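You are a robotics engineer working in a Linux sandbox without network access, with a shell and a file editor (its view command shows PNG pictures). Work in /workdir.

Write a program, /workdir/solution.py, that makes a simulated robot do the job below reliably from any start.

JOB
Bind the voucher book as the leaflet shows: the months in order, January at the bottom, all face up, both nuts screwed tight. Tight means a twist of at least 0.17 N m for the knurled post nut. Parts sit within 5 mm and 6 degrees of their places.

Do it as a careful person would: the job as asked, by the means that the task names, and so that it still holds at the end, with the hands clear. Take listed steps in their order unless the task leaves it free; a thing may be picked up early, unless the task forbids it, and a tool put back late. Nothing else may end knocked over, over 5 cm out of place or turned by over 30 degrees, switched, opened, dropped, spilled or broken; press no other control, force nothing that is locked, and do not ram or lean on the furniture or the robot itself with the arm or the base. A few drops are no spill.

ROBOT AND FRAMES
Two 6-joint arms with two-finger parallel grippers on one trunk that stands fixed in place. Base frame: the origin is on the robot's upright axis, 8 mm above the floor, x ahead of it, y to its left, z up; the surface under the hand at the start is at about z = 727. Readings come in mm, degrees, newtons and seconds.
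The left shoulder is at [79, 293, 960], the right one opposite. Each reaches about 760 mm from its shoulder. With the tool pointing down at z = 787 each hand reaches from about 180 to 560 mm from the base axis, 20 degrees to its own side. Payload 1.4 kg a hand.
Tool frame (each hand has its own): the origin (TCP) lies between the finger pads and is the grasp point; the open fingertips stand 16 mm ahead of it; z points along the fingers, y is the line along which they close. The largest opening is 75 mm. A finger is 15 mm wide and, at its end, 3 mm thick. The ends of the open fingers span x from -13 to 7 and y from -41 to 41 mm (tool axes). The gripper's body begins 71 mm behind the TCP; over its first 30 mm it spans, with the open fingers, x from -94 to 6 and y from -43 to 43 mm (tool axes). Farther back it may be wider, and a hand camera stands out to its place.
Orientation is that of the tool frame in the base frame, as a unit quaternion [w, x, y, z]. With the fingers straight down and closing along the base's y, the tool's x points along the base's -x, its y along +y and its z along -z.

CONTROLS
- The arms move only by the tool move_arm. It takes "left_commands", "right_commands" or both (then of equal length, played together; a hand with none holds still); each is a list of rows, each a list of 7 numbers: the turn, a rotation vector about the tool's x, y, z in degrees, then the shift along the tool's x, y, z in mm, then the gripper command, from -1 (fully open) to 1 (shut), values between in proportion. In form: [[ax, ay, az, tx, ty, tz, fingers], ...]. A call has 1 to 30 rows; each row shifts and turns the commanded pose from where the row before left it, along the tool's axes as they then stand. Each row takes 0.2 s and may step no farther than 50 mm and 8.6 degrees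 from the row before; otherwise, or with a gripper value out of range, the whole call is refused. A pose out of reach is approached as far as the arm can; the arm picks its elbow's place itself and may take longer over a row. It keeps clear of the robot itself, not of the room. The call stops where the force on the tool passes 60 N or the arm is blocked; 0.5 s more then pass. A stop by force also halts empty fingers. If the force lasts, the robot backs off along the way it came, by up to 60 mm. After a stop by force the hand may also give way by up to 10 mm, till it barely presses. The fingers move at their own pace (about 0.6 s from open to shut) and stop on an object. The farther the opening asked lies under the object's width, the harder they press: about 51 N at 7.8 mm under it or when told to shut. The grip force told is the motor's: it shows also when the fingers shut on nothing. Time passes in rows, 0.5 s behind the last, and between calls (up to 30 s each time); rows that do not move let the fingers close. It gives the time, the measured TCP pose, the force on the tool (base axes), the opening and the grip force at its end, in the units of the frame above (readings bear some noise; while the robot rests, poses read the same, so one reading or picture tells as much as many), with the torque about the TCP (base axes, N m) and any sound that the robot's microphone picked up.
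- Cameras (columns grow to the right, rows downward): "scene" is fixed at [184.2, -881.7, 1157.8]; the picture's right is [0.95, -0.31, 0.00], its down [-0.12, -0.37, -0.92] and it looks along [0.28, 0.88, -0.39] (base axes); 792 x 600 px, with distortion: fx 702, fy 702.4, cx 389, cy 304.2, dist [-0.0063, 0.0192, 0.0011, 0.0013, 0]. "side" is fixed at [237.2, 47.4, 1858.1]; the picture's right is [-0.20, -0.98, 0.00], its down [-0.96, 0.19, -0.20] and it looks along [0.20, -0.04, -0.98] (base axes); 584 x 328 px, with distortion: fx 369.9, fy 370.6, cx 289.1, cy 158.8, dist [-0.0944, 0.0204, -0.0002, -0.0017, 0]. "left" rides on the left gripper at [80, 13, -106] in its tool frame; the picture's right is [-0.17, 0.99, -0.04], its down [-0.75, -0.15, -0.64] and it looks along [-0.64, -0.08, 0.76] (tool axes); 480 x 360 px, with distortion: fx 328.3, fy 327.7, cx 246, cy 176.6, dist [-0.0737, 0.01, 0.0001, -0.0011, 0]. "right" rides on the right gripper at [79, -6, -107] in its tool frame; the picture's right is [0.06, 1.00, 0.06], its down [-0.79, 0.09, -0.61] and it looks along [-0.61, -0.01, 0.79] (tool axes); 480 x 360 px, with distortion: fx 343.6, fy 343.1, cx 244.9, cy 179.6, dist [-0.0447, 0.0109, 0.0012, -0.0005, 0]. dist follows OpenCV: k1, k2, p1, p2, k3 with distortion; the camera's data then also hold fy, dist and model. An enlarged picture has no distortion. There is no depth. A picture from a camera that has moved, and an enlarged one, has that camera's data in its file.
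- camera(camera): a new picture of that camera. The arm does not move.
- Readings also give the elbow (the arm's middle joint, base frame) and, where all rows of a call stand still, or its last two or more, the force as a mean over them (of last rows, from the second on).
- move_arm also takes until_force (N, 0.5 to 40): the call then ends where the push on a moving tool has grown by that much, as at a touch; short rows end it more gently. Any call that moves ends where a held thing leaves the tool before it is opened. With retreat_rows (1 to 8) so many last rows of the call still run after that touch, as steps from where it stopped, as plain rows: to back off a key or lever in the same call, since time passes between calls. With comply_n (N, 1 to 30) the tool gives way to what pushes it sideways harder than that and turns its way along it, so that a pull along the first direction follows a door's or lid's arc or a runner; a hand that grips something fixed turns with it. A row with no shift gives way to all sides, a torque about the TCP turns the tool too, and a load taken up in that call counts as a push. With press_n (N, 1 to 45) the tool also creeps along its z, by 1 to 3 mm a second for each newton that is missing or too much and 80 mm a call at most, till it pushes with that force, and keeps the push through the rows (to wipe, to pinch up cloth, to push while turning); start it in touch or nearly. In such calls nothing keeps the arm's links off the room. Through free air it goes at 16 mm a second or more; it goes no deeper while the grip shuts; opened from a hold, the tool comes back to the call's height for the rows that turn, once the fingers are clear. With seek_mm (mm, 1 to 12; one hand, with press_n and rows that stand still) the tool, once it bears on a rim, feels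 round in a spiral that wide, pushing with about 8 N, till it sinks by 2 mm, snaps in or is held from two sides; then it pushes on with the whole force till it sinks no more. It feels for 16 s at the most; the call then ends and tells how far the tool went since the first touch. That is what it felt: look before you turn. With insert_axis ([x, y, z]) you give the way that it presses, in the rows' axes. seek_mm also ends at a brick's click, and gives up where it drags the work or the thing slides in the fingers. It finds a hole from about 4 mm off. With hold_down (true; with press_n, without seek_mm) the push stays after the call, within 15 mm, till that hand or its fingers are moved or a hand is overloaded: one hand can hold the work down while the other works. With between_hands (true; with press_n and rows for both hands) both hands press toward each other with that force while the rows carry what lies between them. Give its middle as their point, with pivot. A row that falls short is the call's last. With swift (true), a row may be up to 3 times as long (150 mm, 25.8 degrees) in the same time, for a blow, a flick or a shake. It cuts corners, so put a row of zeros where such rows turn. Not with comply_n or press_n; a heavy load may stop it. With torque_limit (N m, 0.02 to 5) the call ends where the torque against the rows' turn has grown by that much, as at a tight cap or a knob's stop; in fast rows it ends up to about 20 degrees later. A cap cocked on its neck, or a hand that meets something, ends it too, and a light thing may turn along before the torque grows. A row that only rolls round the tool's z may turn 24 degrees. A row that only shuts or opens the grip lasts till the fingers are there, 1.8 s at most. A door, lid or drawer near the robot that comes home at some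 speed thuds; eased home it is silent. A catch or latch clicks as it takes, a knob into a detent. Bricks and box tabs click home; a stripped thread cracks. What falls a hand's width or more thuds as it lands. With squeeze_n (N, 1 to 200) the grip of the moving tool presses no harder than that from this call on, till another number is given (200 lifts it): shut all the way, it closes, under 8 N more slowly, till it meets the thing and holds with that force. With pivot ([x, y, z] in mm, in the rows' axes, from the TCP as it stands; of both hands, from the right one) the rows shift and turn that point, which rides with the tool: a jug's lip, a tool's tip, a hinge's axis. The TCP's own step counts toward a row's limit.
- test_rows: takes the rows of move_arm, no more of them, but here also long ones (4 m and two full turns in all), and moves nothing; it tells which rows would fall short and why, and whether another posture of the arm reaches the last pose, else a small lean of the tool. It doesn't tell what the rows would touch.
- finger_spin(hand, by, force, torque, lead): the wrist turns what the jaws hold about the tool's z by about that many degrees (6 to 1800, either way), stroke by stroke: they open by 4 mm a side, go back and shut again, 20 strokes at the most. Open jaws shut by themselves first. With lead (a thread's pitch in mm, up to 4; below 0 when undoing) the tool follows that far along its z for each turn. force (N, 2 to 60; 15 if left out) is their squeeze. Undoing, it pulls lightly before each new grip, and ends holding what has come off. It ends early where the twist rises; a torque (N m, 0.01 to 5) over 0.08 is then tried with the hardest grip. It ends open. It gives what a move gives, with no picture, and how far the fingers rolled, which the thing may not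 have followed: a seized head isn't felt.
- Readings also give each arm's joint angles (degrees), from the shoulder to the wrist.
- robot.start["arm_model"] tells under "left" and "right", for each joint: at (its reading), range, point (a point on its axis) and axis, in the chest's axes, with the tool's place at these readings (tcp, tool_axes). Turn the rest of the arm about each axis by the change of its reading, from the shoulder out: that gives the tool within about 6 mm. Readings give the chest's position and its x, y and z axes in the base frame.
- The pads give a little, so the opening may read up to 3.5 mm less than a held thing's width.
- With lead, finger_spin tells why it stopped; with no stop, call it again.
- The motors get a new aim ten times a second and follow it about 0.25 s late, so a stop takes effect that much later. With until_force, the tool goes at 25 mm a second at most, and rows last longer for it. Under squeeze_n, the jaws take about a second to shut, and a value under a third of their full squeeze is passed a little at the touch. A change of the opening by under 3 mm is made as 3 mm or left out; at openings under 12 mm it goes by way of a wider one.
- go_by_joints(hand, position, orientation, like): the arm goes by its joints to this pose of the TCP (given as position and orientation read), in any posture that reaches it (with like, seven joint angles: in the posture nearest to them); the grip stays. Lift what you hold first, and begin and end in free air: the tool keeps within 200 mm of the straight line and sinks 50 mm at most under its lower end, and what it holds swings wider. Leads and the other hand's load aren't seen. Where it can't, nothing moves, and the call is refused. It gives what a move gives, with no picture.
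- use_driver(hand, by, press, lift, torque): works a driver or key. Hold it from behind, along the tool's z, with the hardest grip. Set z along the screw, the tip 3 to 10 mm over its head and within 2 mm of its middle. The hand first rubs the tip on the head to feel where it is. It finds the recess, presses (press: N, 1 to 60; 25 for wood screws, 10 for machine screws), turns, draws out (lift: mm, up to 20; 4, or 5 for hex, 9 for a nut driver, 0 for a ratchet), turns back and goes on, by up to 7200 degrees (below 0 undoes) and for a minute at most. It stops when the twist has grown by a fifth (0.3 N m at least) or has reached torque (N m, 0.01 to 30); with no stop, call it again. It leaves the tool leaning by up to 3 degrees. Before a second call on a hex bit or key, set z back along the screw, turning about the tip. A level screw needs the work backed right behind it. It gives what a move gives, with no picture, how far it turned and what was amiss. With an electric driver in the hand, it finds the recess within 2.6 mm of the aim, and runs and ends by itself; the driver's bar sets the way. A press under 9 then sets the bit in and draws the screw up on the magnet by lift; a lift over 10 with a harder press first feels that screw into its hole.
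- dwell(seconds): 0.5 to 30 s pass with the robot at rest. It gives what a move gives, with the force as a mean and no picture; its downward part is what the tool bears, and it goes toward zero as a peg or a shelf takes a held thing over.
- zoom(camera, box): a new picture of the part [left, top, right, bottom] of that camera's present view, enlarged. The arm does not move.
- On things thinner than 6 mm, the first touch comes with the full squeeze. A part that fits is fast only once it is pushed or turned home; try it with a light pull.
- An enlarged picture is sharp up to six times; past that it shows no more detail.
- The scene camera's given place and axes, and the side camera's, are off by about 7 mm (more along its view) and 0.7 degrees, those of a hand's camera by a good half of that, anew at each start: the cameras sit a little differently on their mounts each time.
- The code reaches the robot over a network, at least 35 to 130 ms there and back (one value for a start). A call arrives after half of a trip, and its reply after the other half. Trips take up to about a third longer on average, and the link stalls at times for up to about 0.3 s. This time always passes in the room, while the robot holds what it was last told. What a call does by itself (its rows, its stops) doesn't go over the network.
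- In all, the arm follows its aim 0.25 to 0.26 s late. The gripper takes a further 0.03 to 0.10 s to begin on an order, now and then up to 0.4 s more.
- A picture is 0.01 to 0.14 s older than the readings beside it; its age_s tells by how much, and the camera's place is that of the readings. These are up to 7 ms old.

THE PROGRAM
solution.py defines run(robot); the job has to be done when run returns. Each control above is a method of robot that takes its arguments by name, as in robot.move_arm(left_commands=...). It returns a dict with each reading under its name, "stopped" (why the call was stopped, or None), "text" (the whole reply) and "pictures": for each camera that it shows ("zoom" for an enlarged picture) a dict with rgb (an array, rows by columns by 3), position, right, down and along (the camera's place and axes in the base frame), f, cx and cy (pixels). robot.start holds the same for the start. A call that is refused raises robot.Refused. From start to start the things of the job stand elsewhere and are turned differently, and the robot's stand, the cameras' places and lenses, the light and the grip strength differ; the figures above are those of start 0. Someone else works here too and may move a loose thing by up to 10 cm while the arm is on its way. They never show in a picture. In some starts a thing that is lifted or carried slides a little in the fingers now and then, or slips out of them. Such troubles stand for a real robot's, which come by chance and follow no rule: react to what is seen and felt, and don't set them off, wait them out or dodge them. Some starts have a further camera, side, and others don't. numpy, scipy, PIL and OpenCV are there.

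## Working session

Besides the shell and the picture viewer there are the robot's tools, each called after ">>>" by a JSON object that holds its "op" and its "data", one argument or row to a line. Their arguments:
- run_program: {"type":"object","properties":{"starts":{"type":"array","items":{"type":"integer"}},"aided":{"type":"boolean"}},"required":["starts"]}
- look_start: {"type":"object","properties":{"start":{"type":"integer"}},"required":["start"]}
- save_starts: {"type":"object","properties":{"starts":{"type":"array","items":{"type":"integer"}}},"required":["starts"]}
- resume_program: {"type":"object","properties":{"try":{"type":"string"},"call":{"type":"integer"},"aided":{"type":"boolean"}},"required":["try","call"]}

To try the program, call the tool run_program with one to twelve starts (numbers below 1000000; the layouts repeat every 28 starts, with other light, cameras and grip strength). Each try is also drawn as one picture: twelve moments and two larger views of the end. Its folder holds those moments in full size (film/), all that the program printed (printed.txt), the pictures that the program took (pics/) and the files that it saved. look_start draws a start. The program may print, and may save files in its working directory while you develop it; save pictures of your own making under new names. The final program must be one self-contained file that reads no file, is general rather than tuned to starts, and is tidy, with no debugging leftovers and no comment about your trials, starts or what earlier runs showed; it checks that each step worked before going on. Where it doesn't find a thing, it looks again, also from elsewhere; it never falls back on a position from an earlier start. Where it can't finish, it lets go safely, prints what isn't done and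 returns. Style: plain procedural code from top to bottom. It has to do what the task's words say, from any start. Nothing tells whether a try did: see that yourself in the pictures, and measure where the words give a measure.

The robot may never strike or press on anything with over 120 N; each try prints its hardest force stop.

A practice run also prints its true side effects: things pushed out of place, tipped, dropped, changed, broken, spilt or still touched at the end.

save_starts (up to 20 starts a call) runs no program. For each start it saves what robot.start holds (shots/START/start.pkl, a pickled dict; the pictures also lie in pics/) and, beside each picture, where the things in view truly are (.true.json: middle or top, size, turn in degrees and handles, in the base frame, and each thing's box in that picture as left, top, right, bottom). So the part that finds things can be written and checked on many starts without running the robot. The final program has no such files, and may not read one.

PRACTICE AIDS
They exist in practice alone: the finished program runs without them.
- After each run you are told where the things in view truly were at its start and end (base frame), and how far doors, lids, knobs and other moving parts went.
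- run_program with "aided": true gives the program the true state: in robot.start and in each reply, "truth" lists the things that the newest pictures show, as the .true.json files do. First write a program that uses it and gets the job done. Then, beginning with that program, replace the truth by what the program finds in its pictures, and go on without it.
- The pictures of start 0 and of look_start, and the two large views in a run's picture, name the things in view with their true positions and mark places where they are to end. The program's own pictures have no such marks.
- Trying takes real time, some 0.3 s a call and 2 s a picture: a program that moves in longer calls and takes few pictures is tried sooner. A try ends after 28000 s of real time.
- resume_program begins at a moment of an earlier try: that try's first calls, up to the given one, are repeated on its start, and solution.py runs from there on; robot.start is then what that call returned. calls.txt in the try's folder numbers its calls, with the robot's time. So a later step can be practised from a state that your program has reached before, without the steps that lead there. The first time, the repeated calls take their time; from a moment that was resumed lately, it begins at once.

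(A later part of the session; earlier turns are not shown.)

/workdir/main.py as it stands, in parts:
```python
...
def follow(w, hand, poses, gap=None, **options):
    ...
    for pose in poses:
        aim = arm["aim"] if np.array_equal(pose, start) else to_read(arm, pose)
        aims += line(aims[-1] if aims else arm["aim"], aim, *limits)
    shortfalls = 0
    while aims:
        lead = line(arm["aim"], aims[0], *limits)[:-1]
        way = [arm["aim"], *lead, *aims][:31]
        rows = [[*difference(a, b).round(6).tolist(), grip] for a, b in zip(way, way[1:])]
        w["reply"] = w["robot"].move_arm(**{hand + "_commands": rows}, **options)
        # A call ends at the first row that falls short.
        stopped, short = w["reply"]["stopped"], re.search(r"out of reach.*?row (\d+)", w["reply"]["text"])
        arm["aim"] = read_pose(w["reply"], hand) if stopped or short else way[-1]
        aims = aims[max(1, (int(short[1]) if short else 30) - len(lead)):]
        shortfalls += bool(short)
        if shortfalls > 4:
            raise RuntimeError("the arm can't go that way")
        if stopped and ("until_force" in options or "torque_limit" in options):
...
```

View /workdir/runs/049_start35/film.png

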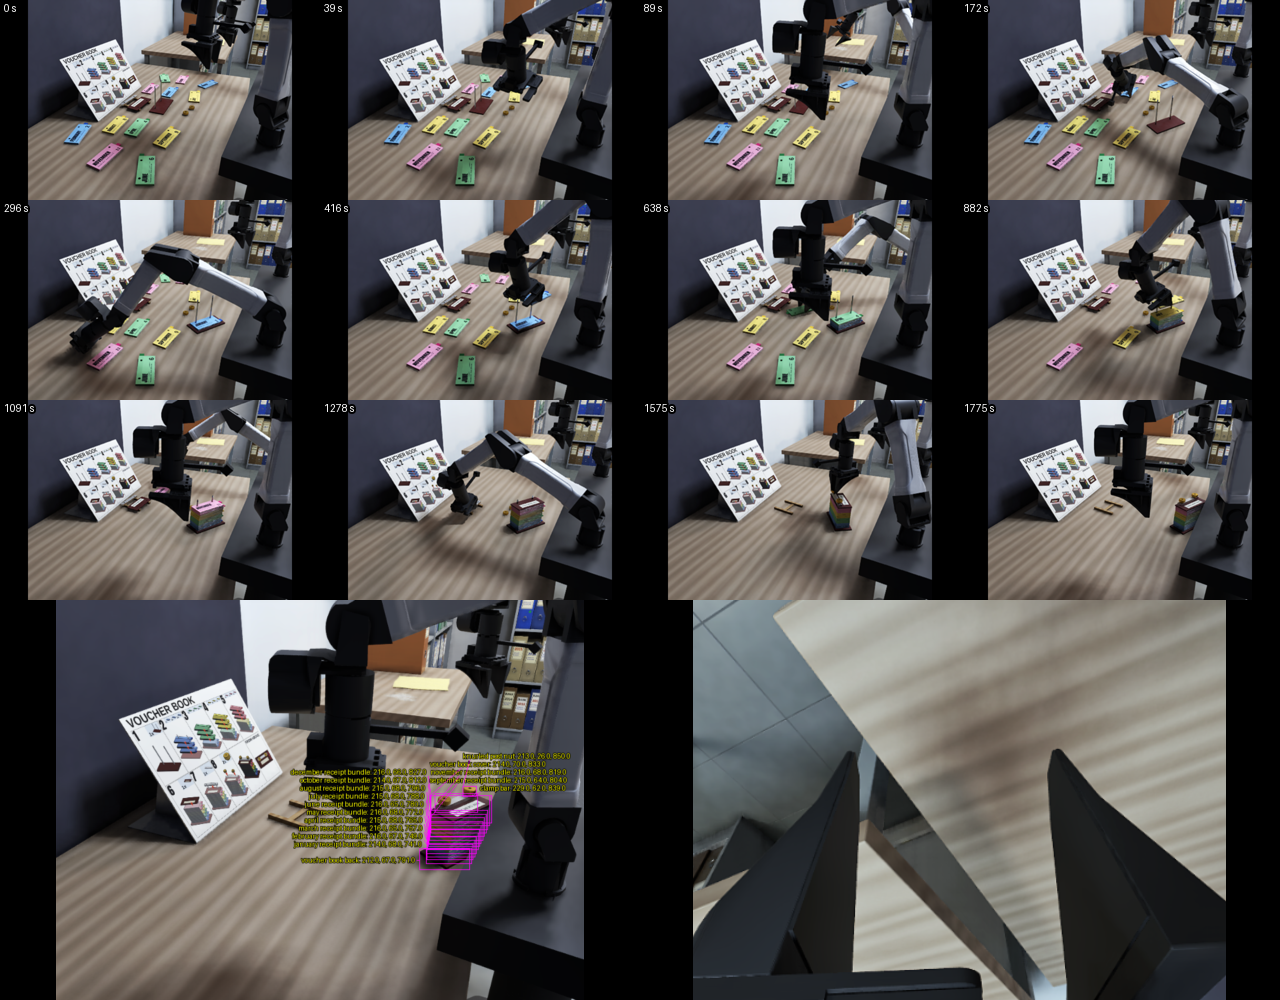

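```bash
cd /workdir; f=runs/049_start35/log.txt; n=$(grep -n '^TWIST' $f | head -1 | cut -d: -f1); sed -n "$((n-50)),$((n+45))p" $f | grep -v -E 'camera|zoom' | sed 's/  */ /g; s/move_arm //' | cut -c1-210
```

```text
 #861 t=1412.0 l n=11 {'swift': True, 'squeeze_n': 25, 'torque_limit': 0.12} p=[334.8, 142.2, 863.1] F=[1.3, -2.4, 2.7] M=[0.03, 0.03, 0.03] gap=23.5 grip=22.0 {'stops so far': '1, the hardest at 69 N'}
 #862 t=1414.8 l n=10 {'swift': True} p=[335.5, 137.8, 863.6] F=[2.2, -0.7, -0.8] M=[-0.04, -0.03, -0.03] gap=39.5 grip=0.1 {'stops so far': '1, the hardest at 69 N'}
NUT 0.89 [ 0.42 -0.92 0.13] [0.41 0.15 5.11]
GAP -1.0
 #865 t=1419.5 l n=11 {'swift': True, 'squeeze_n': 25, 'torque_limit': 0.12} p=[335.0, 141.5, 862.6] F=[1.1, -2.5, -0.2] M=[0.03, -0.02, 0.06] gap=23.5 grip=23.1 {'stops so far': '1, the hardest at 69 N'}
 #866 t=1422.3 l n=10 {'swift': True} p=[336.6, 138.0, 862.5] F=[1.4, -0.7, -0.6] M=[0.02, 0.03, 0.0] gap=40.6 grip=0.0 {'stops so far': '1, the hardest at 69 N'}
NUT 0.9 [ 0.86 -0.62 -0.23] [0.62 0.12 4.58]
GAP -1.6
 #869 t=1427.2 l n=11 {'swift': True, 'squeeze_n': 25, 'torque_limit': 0.12} p=[335.8, 141.8, 861.9] F=[-2.2, 1.5, -0.6] M=[0.02, -0.12, 0.02] gap=23.5 grip=21.5 {'stops so far': '1, the hardest at 69 N'}
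 #870 t=1430.0 l n=10 {'swift': True} p=[337.3, 137.2, 862.3] F=[0.6, -0.8, -0.3] M=[-0.01, 0.0, 0.04] gap=39.5 grip=0.1 {'stops so far': '1, the hardest at 69 N'}
NUT 0.9 [ 0.88 -0.7 0.09] [0.83 0.74 4.74]
GAP -2.0
 #873 t=1434.5 l n=11 {'swift': True, 'squeeze_n': 25, 'torque_limit': 0.12} p=[336.1, 140.7, 861.6] F=[1.5, -1.0, 0.3] M=[-0.09, -0.09, 0.03] gap=23.5 grip=23.2 {'stops so far': '1, the hardest at 69 N'}
 #874 t=1437.3 l n=10 {'swift': True} p=[338.1, 136.4, 862.3] F=[1.7, -0.7, -1.2] M=[-0.06, -0.02, -0.05] gap=40.6 grip=0.1 {'stops so far': '1, the hardest at 69 N'}
NUT 0.9 [ 0.91 -0.69 0.05] [0.39 1.13 5.13]
GAP -2.5
 #877 t=1439.8 l n=11 {'swift': True, 'squeeze_n': 25, 'torque_limit': 0.12} p=[335.2, 134.8, 862.9] F=[3.1, -0.6, 1.2] M=[-0.02, -0.07, -0.11] gap=23.5 grip=22.1 stopped in row 5 (left hand): the torque grew b
 #878 t=1441.2 l n=3 {'swift': True} p=[336.9, 137.2, 861.1] F=[1.5, -0.9, 0.7] M=[-0.04, 0.02, -0.04] gap=39.5 grip=0.0 {'stops so far': '1, the hardest at 69 N'}
NUT 0.88 [-1.46 -2.83 0.07] [3.34 0.15 4.07]
 #881 t=1442.9 l n=5 p=[337.6, 135.8, 862.4] F=[-2.0, 1.2, -0.4] M=[0.0, -0.05, 0.01] gap=39.5 grip=0.1 {'stops so far': '1, the hardest at 69 N'}
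 #882 t=1444.3 l n=3 {'squeeze_n': 200} p=[337.2, 135.7, 861.7] F=[-1.69, 1.49, 1.21] M=[-0.03, 0.01, 0.08] gap=23.6 grip=58.9 {'stops so far': '1, the hardest at 69 N'}
 #883 t=1445.1 l n=1 p=[337.2, 135.5, 860.9] F=[0.4, 3.4, 10.4] M=[0.01, 0.02, 0.09] gap=23.6 grip=59.2 {'stops so far': '1, the hardest at 69 N'}
 #884 t=1445.8 l n=1 p=[337.1, 135.7, 860.5] F=[0.4, 2.0, 19.0] M=[0.16, -0.05, 0.06] gap=23.6 grip=59.1 {'stops so far': '1, the hardest at 69 N'}
 #885 t=1446.6 l n=1 p=[337.0, 135.4, 860.8] F=[2.3, 0.4, 19.3] M=[0.38, 0.09, 0.33] gap=23.6 grip=59.7 {'stops so far': '1, the hardest at 69 N'}
 #886 t=1447.4 l n=1 p=[335.0, 136.2, 860.9] F=[1.5, 2.3, 18.5] M=[0.01, -0.31, 0.34] gap=23.5 grip=59.1 {'stops so far': '1, the hardest at 69 N'}
 #887 t=1448.1 l n=1 p=[333.8, 136.1, 860.8] F=[-1.3, 0.3, 15.8] M=[0.34, -0.39, 0.22] gap=23.5 grip=58.9 {'stops so far': '1, the hardest at 69 N'}
 #888 t=1448.9 l n=1 p=[332.4, 136.0, 860.9] F=[-0.9, 1.6, 15.0] M=[0.06, -0.23, 0.31] gap=23.5 grip=59.1 {'stops so far': '1, the hardest at 69 N'}
 #889 t=1449.7 l n=1 p=[331.8, 137.5, 861.2] F=[-1.4, 1.4, 15.6] M=[0.03, -0.47, 0.29] gap=23.5 grip=59.1 {'stops so far': '1, the hardest at 69 N'}
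 #890 t=1450.5 l n=1 p=[331.1, 138.0, 861.3] F=[-1.3, 3.2, 15.2] M=[-0.23, -0.26, 0.29] gap=23.5 grip=59.7 {'stops so far': '1, the hardest at 69 N'}
 #891 t=1451.3 l n=1 p=[330.5, 138.8, 861.1] F=[-1.8, 2.6, 16.3] M=[-0.29, -0.4, 0.31] gap=23.5 grip=58.7 {'stops so far': '1, the hardest at 69 N'}
 #892 t=1452.1 l n=1 p=[329.5, 138.6, 861.1] F=[1.8, 2.1, 17.3] M=[-0.21, 0.03, 0.32] gap=23.5 grip=58.8 {'stops so far': '1, the hardest at 69 N'}
 #893 t=1452.9 l n=1 p=[329.9, 139.8, 861.3] F=[0.7, 1.7, 16.6] M=[-0.31, 0.07, 0.35] gap=23.5 grip=58.9 {'stops so far': '1, the hardest at 69 N'}
 #894 t=1453.6 l n=1 p=[330.1, 139.9, 861.3] F=[1.9, -0.2, 18.7] M=[-0.27, -0.03, 0.33] gap=23.5 grip=58.7 {'stops so far': '1, the hardest at 69 N'}
 #895 t=1454.4 l n=1 p=[329.9, 140.9, 861.3] F=[2.9, 0.3, 19.3] M=[-0.33, 0.11, 0.36] gap=23.5 grip=59.0 {'stops so far': '1, the hardest at 69 N'}
 #896 t=1455.2 l n=1 p=[330.7, 140.9, 861.2] F=[2.4, 0.6, 19.1] M=[-0.43, 0.01, 0.29] gap=23.5 grip=59.5 {'stops so far': '1, the hardest at 69 N'}
 #897 t=1455.9 l n=1 p=[330.7, 141.3, 861.1] F=[2.0, -0.2, 19.7] M=[-0.37, 0.34, 0.36] gap=23.5 grip=58.9 {'stops so far': '1, the hardest at 69 N'}
 #898 t=1456.7 l n=1 p=[330.7, 141.9, 861.1] F=[3.0, -0.9, 19.5] M=[-0.37, 0.34, 0.38] gap=23.5 grip=58.8 {'stops so far': '1, the hardest at 69 N'}
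 #899 t=1457.5 l n=1 p=[332.4, 142.6, 860.7] F=[2.8, -0.3, 18.9] M=[-0.39, 0.21, 0.31] gap=23.5 grip=59.1 {'stops so far': '1, the hardest at 69 N'}
 #900 t=1458.2 l n=1 p=[332.5, 143.1, 860.5] F=[2.6, -1.1, 18.5] M=[-0.49, 0.22, 0.27] gap=23.5 grip=59.2 {'stops so far': '1, the hardest at 69 N'}
 #901 t=1459.1 l n=1 p=[334.3, 143.5, 860.3] F=[2.5, -2.7, 19.4] M=[-0.08, 0.48, 0.41] gap=23.5 grip=58.6 {'stops so far': '1, the hardest at 69 N'}
TWIST 0.41 119
 #902 t=1460.3 l n=3 p=[335.0, 140.7, 862.1] F=[-0.68, 0.31, 0.01] M=[0.02, 0.0, -0.02] gap=39.5 grip=0.1 {'stops so far': '1, the hardest at 69 N'}
 #903 t=1462.4 l n=8 {'swift': True} p=[337.3, 137.4, 861.0] F=[1.3, -0.8, 0.1] M=[0.04, 0.0, -0.02] gap=39.5 grip=0.2 {'stops so far': '1, the hardest at 69 N'}
NUT 0.96 [-0.46 9.6 -0.01] [-5.81 5.37 3.99]
 #906 t=1463.4 l n=1 p=[336.6, 146.6, 861.2] F=[2.3, -1.4, 0.2] M=[0.03, 0.04, 0.03] gap=39.5 grip=0.1 {'stops so far': '1, the hardest at 69 N'}
NUT 0.85 [0.19 0.23 0.14] [ 2.1 -0.21 3.93]
GAP -2.4
 #909 t=1465.7 l n=11 {'swift': True, 'squeeze_n': 25, 'torque_limit': 0.12} p=[335.6, 144.3, 861.7] F=[2.9, -0.3, 3.5] M=[0.08, -0.12, -0.11] gap=23.6 grip=20.5 stopped in row 4 (left hand): the torque grew by
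 #910 t=1466.8 l n=2 {'swift': True} p=[335.9, 145.4, 860.8] F=[1.9, -0.9, -0.6] M=[0.0, 0.01, -0.07] gap=39.6 grip=0.0 {'stops so far': '1, the hardest at 69 N'}
NUT 0.93 [-1.68 -3. 0.33] [4.05 0.08 3.49]
 #913 t=1468.6 l n=5 p=[335.0, 144.0, 862.8] F=[-2.4, 0.9, 0.2] M=[-0.01, -0.03, 0.02] gap=39.6 grip=0.0 {'stops so far': '1, the hardest at 69 N'}
 #914 t=1469.9 l n=3 {'squeeze_n': 200} p=[335.3, 143.3, 863.0] F=[-2.17, 1.35, -0.17] M=[0.01, -0.01, 0.05] gap=23.4 grip=59.2 {'stops so far': '1, the hardest at 69 N'}
 #915 t=1470.7 l n=1 p=[335.7, 143.4, 862.3] F=[2.9, 0.8, 14.0] M=[0.14, 0.09, 0.04] gap=23.4 grip=59.3 {'stops so far': '1, the hardest at 69 N'}
 #916 t=1471.5 l n=1 p=[335.5, 143.7, 861.8] F=[3.6, 0.0, 18.4] M=[0.33, 0.08, -0.02] gap=23.4 grip=58.7 {'stops so far': '1, the hardest at 69 N'}
 #917 t=1472.2 l n=1 p=[334.8, 143.1, 861.9] F=[2.5, -0.6, 17.7] M=[0.73, 0.34, 0.17] gap=23.4 grip=59.1 {'stops so far': '1, the hardest at 69 N'}
 #918 t=1473.0 l n=1 p=[333.5, 143.7, 861.9] F=[-1.1, 0.6, 16.1] M=[0.34, -0.28, 0.36] gap=23.4 grip=59.2 {'stops so far': '1, the hardest at 69 N'}
 #919 t=1473.8 l n=1 p=[333.7, 143.6, 862.0] F=[-0.9, 0.7, 16.6] M=[0.24, -0.32, 0.39] gap=23.4 grip=58.5 {'stops so far': '1, the hardest at 69 N'}
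 #920 t=1474.7 l n=1 p=[333.1, 143.7, 862.2] F=[2.3, 0.1, 17.5] M=[0.2, -0.18, 0.32] gap=23.4 grip=58.9 {'stops so far': '1, the hardest at 69 N'}
 #921 t=1475.5 l n=1 p=[332.1, 144.2, 862.4] F=[0.3, 0.3, 17.2] M=[0.24, -0.19, 0.4] gap=23.4 grip=58.9 {'stops so far': '1, the hardest at 69 N'}
 #922 t=1476.2 l n=1 p=[331.2, 145.0, 862.5] F=[-2.1, 2.6, 16.1] M=[-0.24, -0.5, 0.32] gap=23.4 grip=59.1 {'stops so far': '1, the hardest at 69 N'}
 #923 t=1477.0 l n=1 p=[330.3, 144.9, 862.5] F=[1.6, -0.4, 16.8] M=[0.08, -0.07, 0.3] gap=23.4 grip=58.8 {'stops so far': '1, the hardest at 69 N'}
 #924 t=1477.8 l n=1 p=[330.3, 145.0, 862.5] F=[3.1, -0.3, 16.8] M=[-0.03, -0.03, 0.35] gap=23.4 grip=58.5 {'stops so far': '1, the hardest at 69 N'}
 #925 t=1478.5 l n=1 p=[330.1, 145.4, 862.5] F=[0.7, -0.3, 15.7] M=[0.02, -0.14, 0.35] gap=23.4 grip=58.5 {'stops so far': '1, the hardest at 69 N'}
 #926 t=1479.3 l n=1 p=[329.4, 146.3, 862.6] F=[1.6, -0.7, 17.7] M=[-0.08, -0.06, 0.36] gap=23.4 grip=59.3 {'stops so far': '1, the hardest at 69 N'}
 #927 t=1480.0 l n=1 p=[328.7, 146.7, 862.5] F=[1.3, -2.7, 19.5] M=[-0.14, -0.05, 0.39] gap=23.4 grip=59.1 {'stops so far': '1, the hardest at 69 N'}
 #928 t=1480.8 l n=1 p=[328.3, 146.8, 862.5] F=[1.8, -0.4, 20.7] M=[-0.25, 0.03, 0.31] gap=23.4 grip=59.6 {'stops so far': '1, the hardest at 69 N'}
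 #929 t=1481.6 l n=1 p=[329.0, 146.8, 862.5] F=[2.4, -2.7, 19.9] M=[-0.1, 0.23, 0.4] gap=23.4 grip=58.7 {'stops so far': '1, the hardest at 69 N'}
 #930 t=1482.3 l n=1 p=[329.5, 147.7, 862.4] F=[2.6, -1.8, 18.4] M=[-0.32, 0.18, 0.35] gap=23.4 grip=58.8 {'stops so far': '1, the hardest at 69 N'}
 #931 t=1483.1 l n=1 p=[329.5, 148.8, 861.9] F=[1.1, -1.0, 20.4] M=[-0.33, 0.02, 0.4] gap=23.4 grip=58.9 {'stops so far': '1, the hardest at 69 N'}
 #932 t=1483.9 l n=1 p=[329.9, 149.3, 861.8] F=[2.2, -2.3, 20.3] M=[-0.19, 0.25, 0.39] gap=23.4 grip=58.6 {'stops so far': '1, the hardest at 69 N'}
 #933 t=1484.6 l n=1 p=[329.9, 149.5, 861.6] F=[1.5, -1.9, 21.3] M=[-0.37, 0.22, 0.37] gap=23.4 grip=59.2 {'stops so far': '1, the hardest at 69 N'}
TWIST 0.37 119
 #934 t=1485.8 l n=3 p=[334.1, 147.5, 862.3] F=[-1.6, 0.71, -0.03] M=[-0.01, 0.0, 0.01] gap=40.4 grip=0.0 {'stops so far': '1, the hardest at 69 N'}
 #935 t=1487.9 l n=8 {'swift': True} p=[334.7, 144.6, 861.5] F=[2.5, -0.8, 0.2] M=[0.02, 0.04, -0.03] gap=40.4 grip=0.0 {'stops so far': '1, the hardest at 69 N'}
NUT 0.86 [-2.99 5.38 -0.23] [-2.43 4.52 4.94]
 #938 t=1488.9 l n=1 p=[332.3, 149.5, 861.8] F=[1.8, -1.6, -0.6] M=[0.0, 0.0, -0.03] gap=40.4 grip=0.0 {'stops so far': '1, the hardest at 69 N'}
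```

```bash
cd /workdir; f=runs/049_start29/log.txt; n=$(grep -n '^TWIST' $f | head -1 | cut -d: -f1); sed -n "$((n-34)),$((n+4))p" $f | grep -v -E 'camera|zoom' | sed 's/  */ /g; s/move_arm //' | cut -c1-190;  sed -n "$((n)),\$p" $f | grep -E '^(TWIST|BOOK|MISH|GAP|STEP|CK)' | head -70 | cut -c1-90 | tr '\n' ';'
```

```text
GAP -0.3
 #1027 t=1698.3 l n=11 {'swift': True, 'squeeze_n': 25, 'torque_limit': 0.12} p=[343.5, 39.2, 860.9] F=[1.1, -3.9, 4.1] M=[0.13, 0.1, 0.08] gap=22.0 grip=24.5 
 #1028 t=1701.1 l n=10 {'swift': True} p=[346.2, 40.9, 862.6] F=[3.1, -0.9, 0.5] M=[0.03, 0.04, -0.06] gap=39.1 grip=0.0 
NUT 0.86 [ 1.02 -0.75 0.06] [1.36 1.04 4.22]
GAP -0.7
 #1031 t=1705.3 l n=11 {'swift': True, 'squeeze_n': 25, 'torque_limit': 0.12} p=[343.4, 38.9, 858.5] F=[-3.1, 3.1, -0.6] M=[0.0, 0.06, -0.01] gap=22.0 grip=25.3 stopped in row 11 (left hand)
 #1032 t=1708.1 l n=9 {'swift': True} p=[345.2, 41.5, 863.5] F=[2.6, -2.8, 0.6] M=[0.04, -0.01, -0.02] gap=39.1 grip=0.0 
NUT 0.88 [ 1.69 0.71 -1.1 ] [-0.61 -0.28 5.81]
 #1035 t=1709.8 l n=4 p=[346.6, 40.3, 862.8] F=[-3.0, 1.8, 0.1] M=[-0.02, 0.0, 0.0] gap=39.1 grip=0.1 
 #1036 t=1711.2 l n=3 {'squeeze_n': 200} p=[346.7, 40.8, 862.9] F=[1.5, -0.98, 1.34] M=[0.05, 0.01, 0.01] gap=22.4 grip=51.4 
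 #1037 t=1712.0 l n=1 p=[346.1, 40.6, 861.8] F=[3.4, -0.5, 9.3] M=[0.19, 0.2, -0.05] gap=22.4 grip=52.2 
 #1038 t=1712.8 l n=1 p=[346.2, 40.8, 861.0] F=[1.8, 0.2, 14.9] M=[0.22, 0.05, 0.04] gap=22.4 grip=52.0 
 #1039 t=1713.7 l n=1 p=[346.0, 40.8, 860.4] F=[3.0, 0.2, 20.4] M=[0.31, 0.0, -0.06] gap=22.4 grip=51.5 
 #1040 t=1714.5 l n=1 p=[345.8, 40.3, 860.3] F=[3.1, 1.4, 16.9] M=[0.18, 0.08, 0.23] gap=22.0 grip=51.9 
 #1041 t=1715.3 l n=1 p=[345.0, 40.0, 859.7] F=[0.4, 1.4, 14.8] M=[0.22, 0.06, 0.22] gap=22.0 grip=51.8 
 #1042 t=1716.1 l n=1 p=[344.6, 39.7, 859.3] F=[0.4, 1.2, 15.3] M=[0.17, 0.04, 0.23] gap=22.0 grip=51.6 
 #1043 t=1717.0 l n=1 p=[342.0, 39.9, 858.7] F=[-0.3, 1.8, 14.7] M=[0.04, -0.05, 0.29] gap=21.7 grip=51.3 
 #1044 t=1717.8 l n=1 p=[340.2, 41.1, 858.9] F=[-0.5, 0.4, 13.8] M=[0.05, -0.05, 0.27] gap=21.7 grip=51.8 
 #1045 t=1718.6 l n=1 p=[338.9, 42.0, 858.3] F=[-0.9, 2.2, 13.7] M=[-0.06, -0.04, 0.25] gap=21.7 grip=51.9 
 #1046 t=1719.4 l n=1 p=[338.4, 43.4, 858.1] F=[-0.8, 0.6, 14.7] M=[-0.15, -0.01, 0.29] gap=21.7 grip=51.9 
 #1047 t=1720.3 l n=1 p=[337.7, 44.6, 857.9] F=[2.6, 0.6, 16.8] M=[-0.12, 0.09, 0.29] gap=21.7 grip=52.2 
 #1048 t=1721.3 l n=1 p=[337.8, 45.4, 857.6] F=[-2.1, 2.5, 15.4] M=[-0.17, 0.07, 0.32] gap=21.7 grip=52.0 
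 #1049 t=1722.1 l n=1 p=[336.8, 47.1, 857.6] F=[2.1, 0.5, 16.8] M=[-0.13, 0.04, 0.25] gap=21.7 grip=52.5 
 #1050 t=1723.0 l n=1 p=[337.8, 47.9, 857.5] F=[-0.8, 1.8, 11.9] M=[-0.13, -0.09, 0.24] gap=21.7 grip=51.8 
 #1051 t=1724.0 l n=1 p=[337.2, 48.9, 856.9] F=[-0.7, 2.7, 12.2] M=[-0.06, -0.04, 0.23] gap=21.7 grip=52.1 
 #1052 t=1724.8 l n=1 p=[337.8, 49.9, 856.7] F=[1.5, 0.2, 17.2] M=[0.0, 0.14, 0.36] gap=21.7 grip=52.1 
 #1053 t=1725.6 l n=1 p=[339.0, 50.5, 856.6] F=[-0.4, 2.4, 13.1] M=[-0.15, 0.08, 0.29] gap=21.7 grip=52.0 
 #1054 t=1726.5 l n=1 p=[340.9, 50.7, 856.5] F=[-2.2, 3.1, 12.1] M=[-0.24, 0.06, 0.19] gap=21.7 grip=51.8 
 #1055 t=1727.3 l n=1 p=[341.4, 50.7, 856.6] F=[2.4, -2.1, 15.8] M=[0.06, 0.32, 0.34] gap=21.7 grip=52.1 
 #1056 t=1728.1 l n=1 p=[343.0, 50.6, 856.3] F=[2.2, -1.7, 16.2] M=[-0.02, 0.46, 0.33] gap=22.0 grip=52.0 
TWIST 0.33 119
 #1057 t=1729.4 l n=3 p=[345.2, 42.2, 860.6] F=[-1.93, 1.97, 0.1] M=[0.05, -0.02, -0.02] gap=38.8 grip=0.1 
 #1058 t=1731.6 l n=8 {'swift': True} p=[347.7, 42.4, 862.6] F=[2.5, -1.0, 1.1] M=[0.05, -0.02, -0.04] gap=38.8 grip=0.0 
TWIST 0.33 119;GAP -0.6;TWIST 0.32 119;GAP -0.9;TWIST 0.41 119;MISHAP the nut isn't between the fingers;CK 1131 ('first nut',) 7338;BOOK 0.99 [ -0.25  -1.16  23.16   0.93 -18.94  -3.1 ];BOOK 0.99 [-0.35 -1.    0.45 -0.38  0.17 -3.37];GAP -1.4;TWIST 0.22 119;GAP -0.0;TWIST 0.29 119;GAP -0.2;TWIST 0.37 119;GAP -0.1;TWIST 0.2 119;GAP 0.2;TWIST 0.56 14;CK 1300 ('second nut',) 11127;BOOK 0.94 [10.19 -1.34  5.41  4.69  0.77 -1.14];STEP second nut bind left;GAP 5.9;GAP 5.4;GAP 5.0;GAP 4.5;GAP 4.0;GAP 3.5;GAP 3.0;GAP 2.7;GAP 2.2;GAP 1.7;GAP 1.2;GAP 0.8;GAP 0.2;BOOK 0.6 [ -0.73   1.98   5.76 -16.87  30.77  -1.92];BOOK 0.61 [ 0.69 -4.69  3.71 -1.91 32.28 -0.63];BOOK 0.54 [  1.26   3.21 178.55   9.86 -40.77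   4.5 ];BOOK 0.58 [   6.96   -2.93 -174.1   -12.72   78.42   -6.44];BOOK 0.6 [-1.09 -6.17  4.09  4.76 36.6   5.07];BOOK 0.58 [   9.03   -4.98 -176.16    1.68   69.07    3.96];MISHAP the book isn't to be seen;CK 1402 ('second nut',) 13624;MISHAP the arm can't go that way;CK 1409 ('second nut',) 13629;MISHAP the arm can't go that way;CK 1416 ('second nut',) 13633;MISHAP the arm can't go that way;CK 1423 ('second nut',) 13638;MISHAP the arm can't go that way;CK 1430 ('second nut',) 13642;MISHAP the arm can't go that way;CK 1437 ('second nut',) 13647;MISHAP the arm can't go that way;CK 1444 ('second nut',) 13651;MISHAP the arm can't go that way;CK 1451 ('second nut',) 13656;MISHAP the arm can't go that way;CK 1458 ('second nut',) 13660;MISHAP the arm can't go that way;CK 1465 ('second nut',) 13665;MISHAP the arm can't go that way;CK 1472 ('second nut',) 13669;MISHAP the arm can't go that way;CK 1479 ('second nut',) 13674;MISHAP the arm can't go that way;CK 1486 ('second nut',) 13678;MISHAP the arm can't go that way;CK 1493 ('second nut',) 13683;MISHAP the arm can't go that way;
```

```bash
cd /workdir; f=runs/049_start29/log.txt; n=$(grep -n '^BOOK 0.6 ' $f | head -1 | cut -d: -f1); sed -n "$((n-28)),$((n+12))p" $f | sed 's/  */ /g; s/move_arm //' | cut -c1-330
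```

```text
 #1367 t=2046.7 l n=11 {'swift': True, 'squeeze_n': 25, 'torque_limit': 0.12} p=[195.1, 14.7, 862.3] F=[-1.0, -2.4, 1.2] M=[-0.05, -0.06, 0.09] gap=22.4 grip=24.1 
 #1368 t=2049.5 l n=10 {'swift': True} p=[196.4, 16.0, 865.2] F=[1.4, -2.9, 0.1] M=[0.02, 0.0, -0.01] gap=39.1 grip=0.1 
 #1369 camera {'camera': 'left'}
 #1370 zoom {'camera': 'left', 'box': [204, 128, 324, 218]}
NUT 0.85 [ 0.68 -0.13 -0.16] [-0.45 -1.65 5.08]
GAP 1.2
 #1371 t=2053.8 l n=11 {'swift': True, 'squeeze_n': 25, 'torque_limit': 0.12} p=[194.3, 14.7, 861.9] F=[0.2, -2.8, 1.5] M=[0.15, 0.03, 0.0] gap=22.4 grip=25.8 
 #1372 t=2056.7 l n=10 {'swift': True} p=[197.1, 16.2, 864.8] F=[1.0, -2.6, -0.5] M=[0.02, 0.02, 0.01] gap=39.1 grip=0.0 
 #1373 camera {'camera': 'left'}
 #1374 zoom {'camera': 'left', 'box': [205, 126, 325, 216]}
NUT 0.87 [-0.39 0.31 0.15] [ 0.55 -1.11 5.1 ]
GAP 0.8
 #1375 t=2060.9 l n=11 {'swift': True, 'squeeze_n': 25, 'torque_limit': 0.12} p=[194.7, 15.4, 860.0] F=[-0.2, -3.0, 12.1] M=[0.11, 0.16, 0.05] gap=22.4 grip=25.4 {'left hand out of reach, approached as far as the arm can': "row 10 (row 10: the arm would meet the robot's body; short by 0.0 mm and 5.0 degrees)"}
 #1376 t=2061.9 l n=2 {'swift': True, 'squeeze_n': 25, 'torque_limit': 0.12} p=[195.0, 15.6, 860.4] F=[-3.5, -2.8, 8.7] M=[0.06, -0.03, 0.03] gap=22.4 grip=26.0 
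 #1377 t=2064.8 l n=10 {'swift': True} p=[214.3, 17.7, 859.2] F=[7.7, 1.5, 3.9] M=[0.09, 0.0, -0.21] gap=39.1 grip=0.0 
 #1378 camera {'camera': 'left'}
 #1379 zoom {'camera': 'left', 'box': [222, 96, 342, 186]}
NUT 0.95 [-4.7 0.24 0.11] [20.38 6.6 -1.19]
 #1380 t=2065.8 l n=1 p=[213.1, 17.3, 859.4] F=[8.1, 2.2, 4.5] M=[0.14, 0.04, -0.19] gap=39.1 grip=0.0 
 #1381 camera {'camera': 'left'}
 #1382 zoom {'camera': 'left', 'box': [223, 97, 343, 187]}
NUT 0.92 [-0.38 -0.22 -0.44] [19.87 6.33 -1.01]
GAP 0.2
 #1383 t=2070.3 l n=11 {'swift': True, 'squeeze_n': 25, 'torque_limit': 0.12} p=[208.7, 4.2, 852.8] F=[5.5, -2.9, -0.8] M=[-0.01, -0.02, -0.01] gap=0.0 grip=16.4 {'left hand out of reach, approached as far as the arm can': "row 9 (row 9: the arm would meet the robot's body; short by 0.0 mm and 20.0 degrees)"}
 #1384 t=2071.5 l n=3 {'swift': True, 'squeeze_n': 25, 'torque_limit': 0.12} p=[202.0, 3.5, 857.1] F=[6.1, -1.4, -4.0] M=[-0.04, -0.11, 0.09] gap=0.0 grip=16.5 {'left hand out of reach, approached as far as the arm can': "row 2 (row 2: the arm would meet the robot's body; short by 5.0 mm and 9.0 degrees)"}
 #1385 t=2072.3 l n=2 {'swift': True, 'squeeze_n': 25, 'torque_limit': 0.12} p=[201.9, 3.5, 857.2] F=[8.7, -2.6, -2.5] M=[-0.03, -0.13, 0.09] gap=0.0 grip=16.9 {'left hand out of reach, approached as far as the arm can': "row 1 (row 1: the arm would meet the robot's body; short by 9.0 mm and 15.0 degrees)"}
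 #1386 t=2075.0 l n=10 p=[133.8, 47.0, 897.0] F=[0.5, -0.5, 1.2] M=[0.03, 0.05, -0.01] gap=74.9 grip=0.1 
 #1387 camera {'camera': 'left'}
BOOK 0.6 [ -0.73 1.98 5.76 -16.87 30.77 -1.92]
 #1388 t=2077.9 l n=6 p=[141.2, 30.1, 999.7] F=[0.6, -1.1, -0.9] M=[-0.03, -0.01, 0.01] gap=74.9 grip=0.0 
 #1389 camera {'camera': 'left'}
BOOK 0.61 [ 0.69 -4.69 3.71 -1.91 32.28 -0.63]
 #1390 t=2080.4 l n=5 p=[134.9, 116.8, 1007.1] F=[-1.2, -1.8, 1.1] M=[0.0, -0.05, 0.03] gap=74.9 grip=0.1 
 #1391 camera {'camera': 'left'}
BOOK 0.54 [ 1.26 3.21 178.55 9.86 -40.77 4.5 ]
 #1392 t=2082.7 l n=4 p=[195.4, 105.5, 1000.3] F=[-0.3, 1.4, -0.4] M=[-0.02, 0.03, -0.02] gap=74.9 grip=0.0 
 #1393 camera {'camera': 'left'}
BOOK 0.58 [ 6.96 -2.93 -174.1 -12.72 78.42 -6.44]
 #1394 t=2085.7 l n=7 p=[187.7, -27.7, 1003.0] F=[0.7, 3.4, -1.1] M=[0.05, 0.01, 0.0] gap=74.9 grip=0.0 
 #1395 camera {'camera': 'left'}
BOOK 0.6 [-1.09 -6.17 4.09 4.76 36.6 5.07]
```

View /workdir/runs/049_start29/film.png

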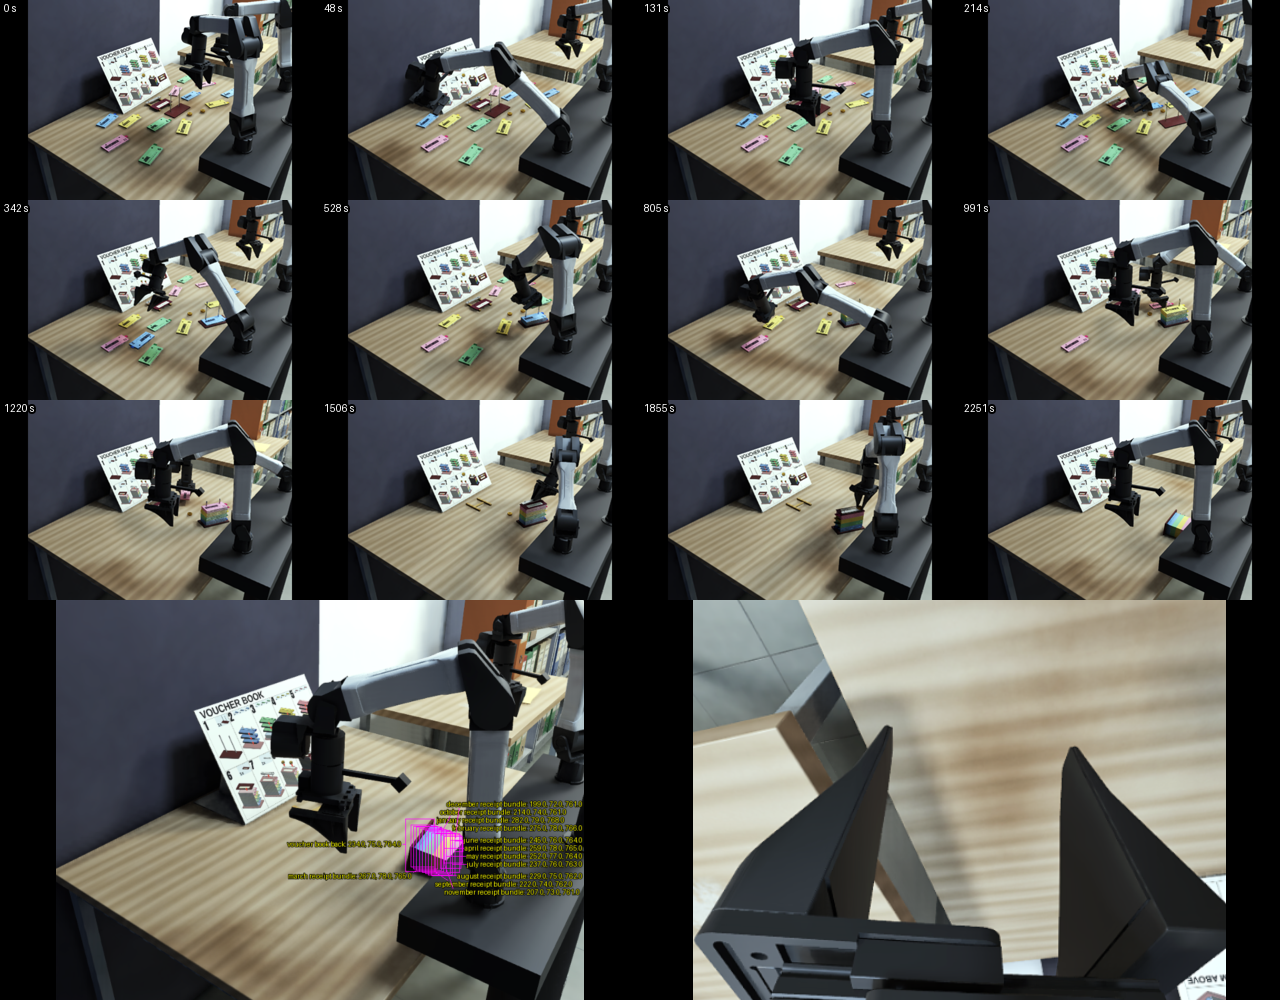

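```bash
cd /workdir; f=runs/049_start31/log.txt; n=$(grep -n '^STEP bar push' $f | head -1 | cut -d: -f1); sed -n "$((n-8)),$((n+50))p" $f | sed 's/  */ /g; s/move_arm //; s/M=\[[^]]*\]//' | cut -c1-230; echo ...; n=$(grep -n 'at 68 N' $f | head -1 | cut -d: -f1);  sed -n "$((n-12)),$((n+16))p" $f | sed 's/  */ /g; s/move_arm //; s/M=\[[^]]*\]//' | cut -c1-230
```

```text
 #669 t=1076.4 l n=3 p=[299.5, 30.2, 895.5] F=[-0.2, 0.2, -1.4]  gap=71.7 grip=0.1 
 #670 camera {'camera': 'left'}
PRINT cover 0.99 [ 0.28 0.18 -0.3 1.06 -0.05 -1.67]
HEIGHTS [-1.49 -1.75]
CK 670 ('bar',) 2152
 #671 t=1082.1 l n=22 p=[612.0, 195.9, 814.2] F=[-6.3, 0.1, -0.4]  gap=74.8 grip=0.1 
 #672 camera {'camera': 'left'}
SEEN bar 0.78 [ -0.03 -0.01 0.49 0.32 3.69 -11.39]
STEP bar push left
 #673 t=1085.4 l n=3 {'squeeze_n': 200} p=[611.6, 196.1, 814.5] F=[-1.69, -0.11, 0.62]  gap=0.0 grip=37.6 
 #674 t=1092.0 l n=30 p=[607.6, 200.8, 796.7] F=[3.2, -1.9, -0.6]  gap=0.0 grip=38.0 
 #675 t=1093.0 l n=2 p=[607.9, 200.8, 776.7] F=[0.4, 0.3, 0.8]  gap=0.0 grip=37.8 
 #676 t=1093.7 l n=1 p=[607.9, 202.0, 756.8] F=[-4.3, 1.7, 0.7]  gap=0.0 grip=37.9 
 #677 t=1094.9 l n=3 p=[610.1, 201.8, 745.0] F=[-6.3, 0.5, 5.4]  gap=0.0 grip=37.5 
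 #678 t=1095.9 l n=2 p=[614.0, 202.4, 744.6] F=[-7.1, 1.1, 6.9]  gap=0.0 grip=37.9 
 #679 t=1096.8 l n=2 p=[622.6, 200.0, 745.0] F=[-3.1, -0.5, 8.3]  gap=0.0 grip=37.3 
 #680 t=1097.8 l n=2 p=[634.7, 193.3, 745.2] F=[-6.4, 1.4, 3.8]  gap=0.0 grip=37.9 
 #681 t=1098.7 l n=2 p=[641.5, 190.5, 744.9] F=[-8.3, 1.6, 5.8]  gap=0.0 grip=38.0 
 #682 t=1099.7 l n=2 p=[646.6, 185.9, 744.8] F=[-8.0, 3.0, 6.1]  gap=0.0 grip=38.0 
 #683 t=1100.6 l n=2 p=[656.3, 178.4, 745.3] F=[-7.1, 2.3, 3.0]  gap=0.0 grip=38.0 
 #684 t=1101.6 l n=2 p=[663.3, 171.5, 745.5] F=[-7.1, 2.4, 4.7]  gap=0.0 grip=37.9 
 #685 t=1102.6 l n=2 p=[668.2, 164.1, 745.8] F=[-5.5, 2.7, 4.8]  gap=0.0 grip=37.5 
 #686 t=1103.5 l n=2 p=[675.3, 148.4, 746.7] F=[-5.6, 2.3, 1.8]  gap=0.0 grip=38.4 
 #687 t=1104.5 l n=2 p=[678.4, 143.9, 748.3] F=[-5.4, 3.6, 3.2]  gap=0.0 grip=37.4 
 #688 t=1105.5 l n=2 p=[682.2, 139.8, 750.7] F=[-4.9, 2.8, 7.3]  gap=0.0 grip=38.3 
 #689 t=1106.5 l n=1 p=[680.0, 137.9, 752.2] F=[5.4, -1.4, -0.3]  gap=0.0 grip=37.6 
 #690 t=1107.5 l n=2 p=[676.9, 135.5, 782.6] F=[4.8, -2.4, -1.8]  gap=0.0 grip=37.5 
CK 690 ('bar',) 2184
 #691 t=1109.7 l n=6 p=[640.6, 95.8, 799.0] F=[-3.7, 3.0, 0.8]  gap=74.8 grip=0.1 
 #692 camera {'camera': 'left'}
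 #693 t=1113.0 l n=6 p=[629.3, 102.9, 906.5] F=[3.2, -1.6, 0.0]  gap=74.8 grip=0.0 
 #694 camera {'camera': 'left'}
 #695 t=1116.3 l n=6 p=[582.3, 182.7, 901.9] F=[3.5, -3.0, 0.2]  gap=74.8 grip=0.0 
 #696 camera {'camera': 'left'}
SEEN bar 0.76 [ -0.11 0.12 91.01 -135.64 81.74 10.07]
 #697 t=1120.9 l n=12 p=[740.2, 105.9, 835.8] F=[-5.1, 1.9, 0.5]  gap=74.8 grip=0.0 
 #698 camera {'camera': 'left'}
SEEN bar 0.75 [ 0.93 4.91 -19.67 -124.06 13.3 -12.43]
 #699 t=1124.4 l n=5 p=[760.5, 180.0, 808.0] F=[-10.6, 0.2, 6.2]  gap=74.8 grip=0.5 
 #700 camera {'camera': 'left'}
 #701 t=1128.4 l n=6 p=[720.6, 217.4, 878.9] F=[-0.9, -0.3, -1.0]  gap=74.8 grip=0.1 
 #702 camera {'camera': 'left'}
SEEN bar 0.8 [ 0.7 -2.35 -9.92 -1.01 176.49 -17.76]
MISHAP bar wasn't where it had been
 #703 t=1129.8 l n=1 p=[720.7, 217.4, 878.9] F=[-0.16, -0.11, -1.09]  gap=74.8 grip=0.1 
 #704 t=1130.6 r n=1 p=[266.2, -411.3, 958.0] F=[1.78, -0.63, 0.53]  gap=70.4 grip=0.0 
CK 704 ('bar',) 2218
 #705 t=1142.3 l n=30 p=[732.5, 136.4, 852.6] F=[-7.1, 1.5, 0.5]  gap=74.8 grip=0.1 
 #706 t=1144.3 l n=7 p=[756.9, 126.5, 881.9] F=[1.9, 0.0, 0.4]  gap=74.8 grip=0.1 
 #707 camera {'camera': 'left'}
SEEN bar 0.7 [ -0.32 -0.16 6.11 -85.38 -134.13 -3.08]
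 #708 t=1151.0 l n=30 p=[718.4, 203.8, 776.5] F=[-0.2, -2.4, 5.4]  gap=71.1 grip=0.1 stopped in row 24 (left hand): the force on the tool passed its limit at 68 N (the readings are from after the stop); the commanded pose is now t
MISHAP stopped in row 24 (left hand): the force on the tool passed its limit at 68 N (the readings are from after the stop); the commanded pose is now the measured one
 #709 t=1152.3 l n=2 p=[721.3, 209.2, 805.9] F=[8.4, -1.7, -1.5]  gap=75.1 grip=0.0 {'stops so far': '1, the hardest at 68 N'}
 #710 t=1153.1 r n=1 p=[266.3, -411.3, 957.9] F=[0.48, 0.13, 0.26]  gap=70.4 grip=0.0 {'stops so far': '1, the hardest at 68 N'}
CK 710 ('bar',) 2243
 #711 t=1159.6 l n=11 p=[720.3, 243.8, 790.8] F=[-3.4, -3.7, 7.0]  gap=74.5 grip=0.0 stopped in row 8 (left hand): the force on the tool passed its limit at 76 N (the readings are from after the stop); the commanded pose is now th
MISHAP stopped in row 8 (left hand): the force on the tool passed its limit at 76 N (the readings are from after the stop); the commanded pose is now the measured one
 #712 t=1160.3 l n=1 p=[721.9, 245.2, 799.2] F=[2.8, -0.6, -1.2]  gap=75.1 grip=0.1 {'stops so far': '2, the hardest at 76 N'}
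...
 #700 camera {'camera': 'left'}
 #701 t=1128.4 l n=6 p=[720.6, 217.4, 878.9] F=[-0.9, -0.3, -1.0]  gap=74.8 grip=0.1 
 #702 camera {'camera': 'left'}
SEEN bar 0.8 [ 0.7 -2.35 -9.92 -1.01 176.49 -17.76]
MISHAP bar wasn't where it had been
 #703 t=1129.8 l n=1 p=[720.7, 217.4, 878.9] F=[-0.16, -0.11, -1.09]  gap=74.8 grip=0.1 
 #704 t=1130.6 r n=1 p=[266.2, -411.3, 958.0] F=[1.78, -0.63, 0.53]  gap=70.4 grip=0.0 
CK 704 ('bar',) 2218
 #705 t=1142.3 l n=30 p=[732.5, 136.4, 852.6] F=[-7.1, 1.5, 0.5]  gap=74.8 grip=0.1 
 #706 t=1144.3 l n=7 p=[756.9, 126.5, 881.9] F=[1.9, 0.0, 0.4]  gap=74.8 grip=0.1 
 #707 camera {'camera': 'left'}
SEEN bar 0.7 [ -0.32 -0.16 6.11 -85.38 -134.13 -3.08]
 #708 t=1151.0 l n=30 p=[718.4, 203.8, 776.5] F=[-0.2, -2.4, 5.4]  gap=71.1 grip=0.1 stopped in row 24 (left hand): the force on the tool passed its limit at 68 N (the readings are from after the stop); the commanded pose is now t
MISHAP stopped in row 24 (left hand): the force on the tool passed its limit at 68 N (the readings are from after the stop); the commanded pose is now the measured one
 #709 t=1152.3 l n=2 p=[721.3, 209.2, 805.9] F=[8.4, -1.7, -1.5]  gap=75.1 grip=0.0 {'stops so far': '1, the hardest at 68 N'}
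 #710 t=1153.1 r n=1 p=[266.3, -411.3, 957.9] F=[0.48, 0.13, 0.26]  gap=70.4 grip=0.0 {'stops so far': '1, the hardest at 68 N'}
CK 710 ('bar',) 2243
 #711 t=1159.6 l n=11 p=[720.3, 243.8, 790.8] F=[-3.4, -3.7, 7.0]  gap=74.5 grip=0.0 stopped in row 8 (left hand): the force on the tool passed its limit at 76 N (the readings are from after the stop); the commanded pose is now th
MISHAP stopped in row 8 (left hand): the force on the tool passed its limit at 76 N (the readings are from after the stop); the commanded pose is now the measured one
 #712 t=1160.3 l n=1 p=[721.9, 245.2, 799.2] F=[2.8, -0.6, -1.2]  gap=75.1 grip=0.1 {'stops so far': '2, the hardest at 76 N'}
 #713 t=1161.1 r n=1 p=[266.5, -411.1, 957.9] F=[-0.66, 0.13, -0.3]  gap=70.4 grip=0.1 {'stops so far': '2, the hardest at 76 N'}
CK 713 ('bar',) 2254
 #714 t=1167.7 l n=6 p=[716.8, 264.3, 791.7] F=[-0.6, -3.3, 5.7]  gap=74.5 grip=0.1 stopped in row 4 (left hand): the force on the tool passed its limit at 86 N (the readings are from after the stop); the commanded pose is now the
MISHAP stopped in row 4 (left hand): the force on the tool passed its limit at 86 N (the readings are from after the stop); the commanded pose is now the measured one
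 #715 t=1168.5 l n=1 p=[719.5, 263.4, 801.1] F=[-2.0, 0.0, -0.8]  gap=75.1 grip=0.0 {'stops so far': '3, the hardest at 86 N'}
 #716 t=1169.3 r n=1 p=[266.6, -411.2, 957.8] F=[-0.82, 0.44, -0.44]  gap=70.4 grip=0.0 {'stops so far': '3, the hardest at 86 N'}
CK 716 ('bar',) 2266
 #717 t=1175.8 l n=5 p=[716.0, 279.9, 794.4] F=[-0.8, -3.1, 4.3]  gap=74.5 grip=0.1 stopped in row 4 (left hand): the force on the tool passed its limit at 89 N (the readings are from after the stop); the commanded pose is now the
MISHAP stopped in row 4 (left hand): the force on the tool passed its limit at 89 N (the readings are from after the stop); the commanded pose is now the measured one
```

View /workdir/runs/049_start31/film.png

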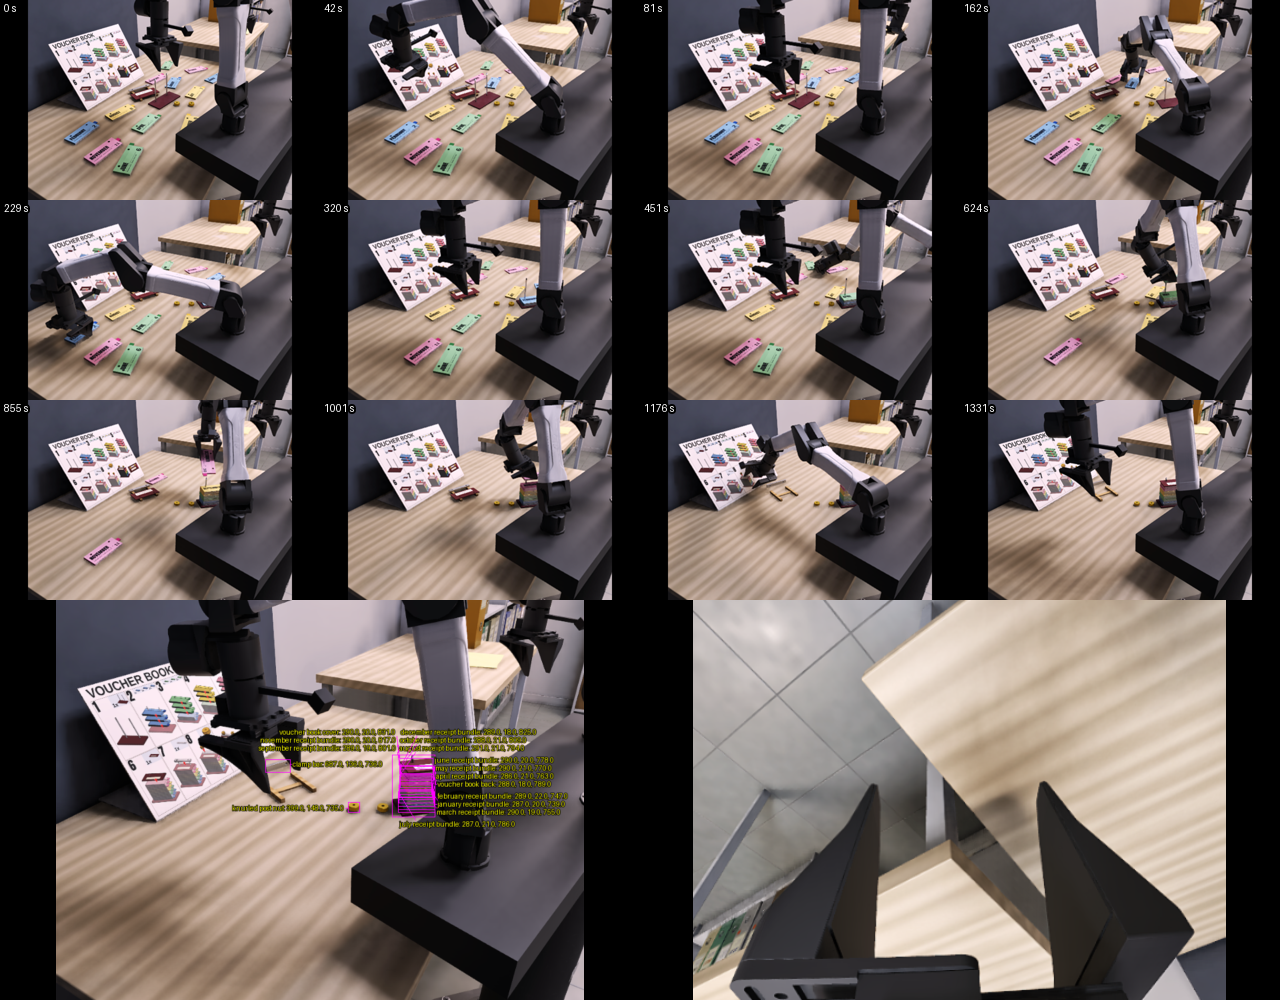

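```bash
cd /workdir; ./P 049_start31 672,692,694,696,698,700,702,707 4 400
```

```text
(no output)
```

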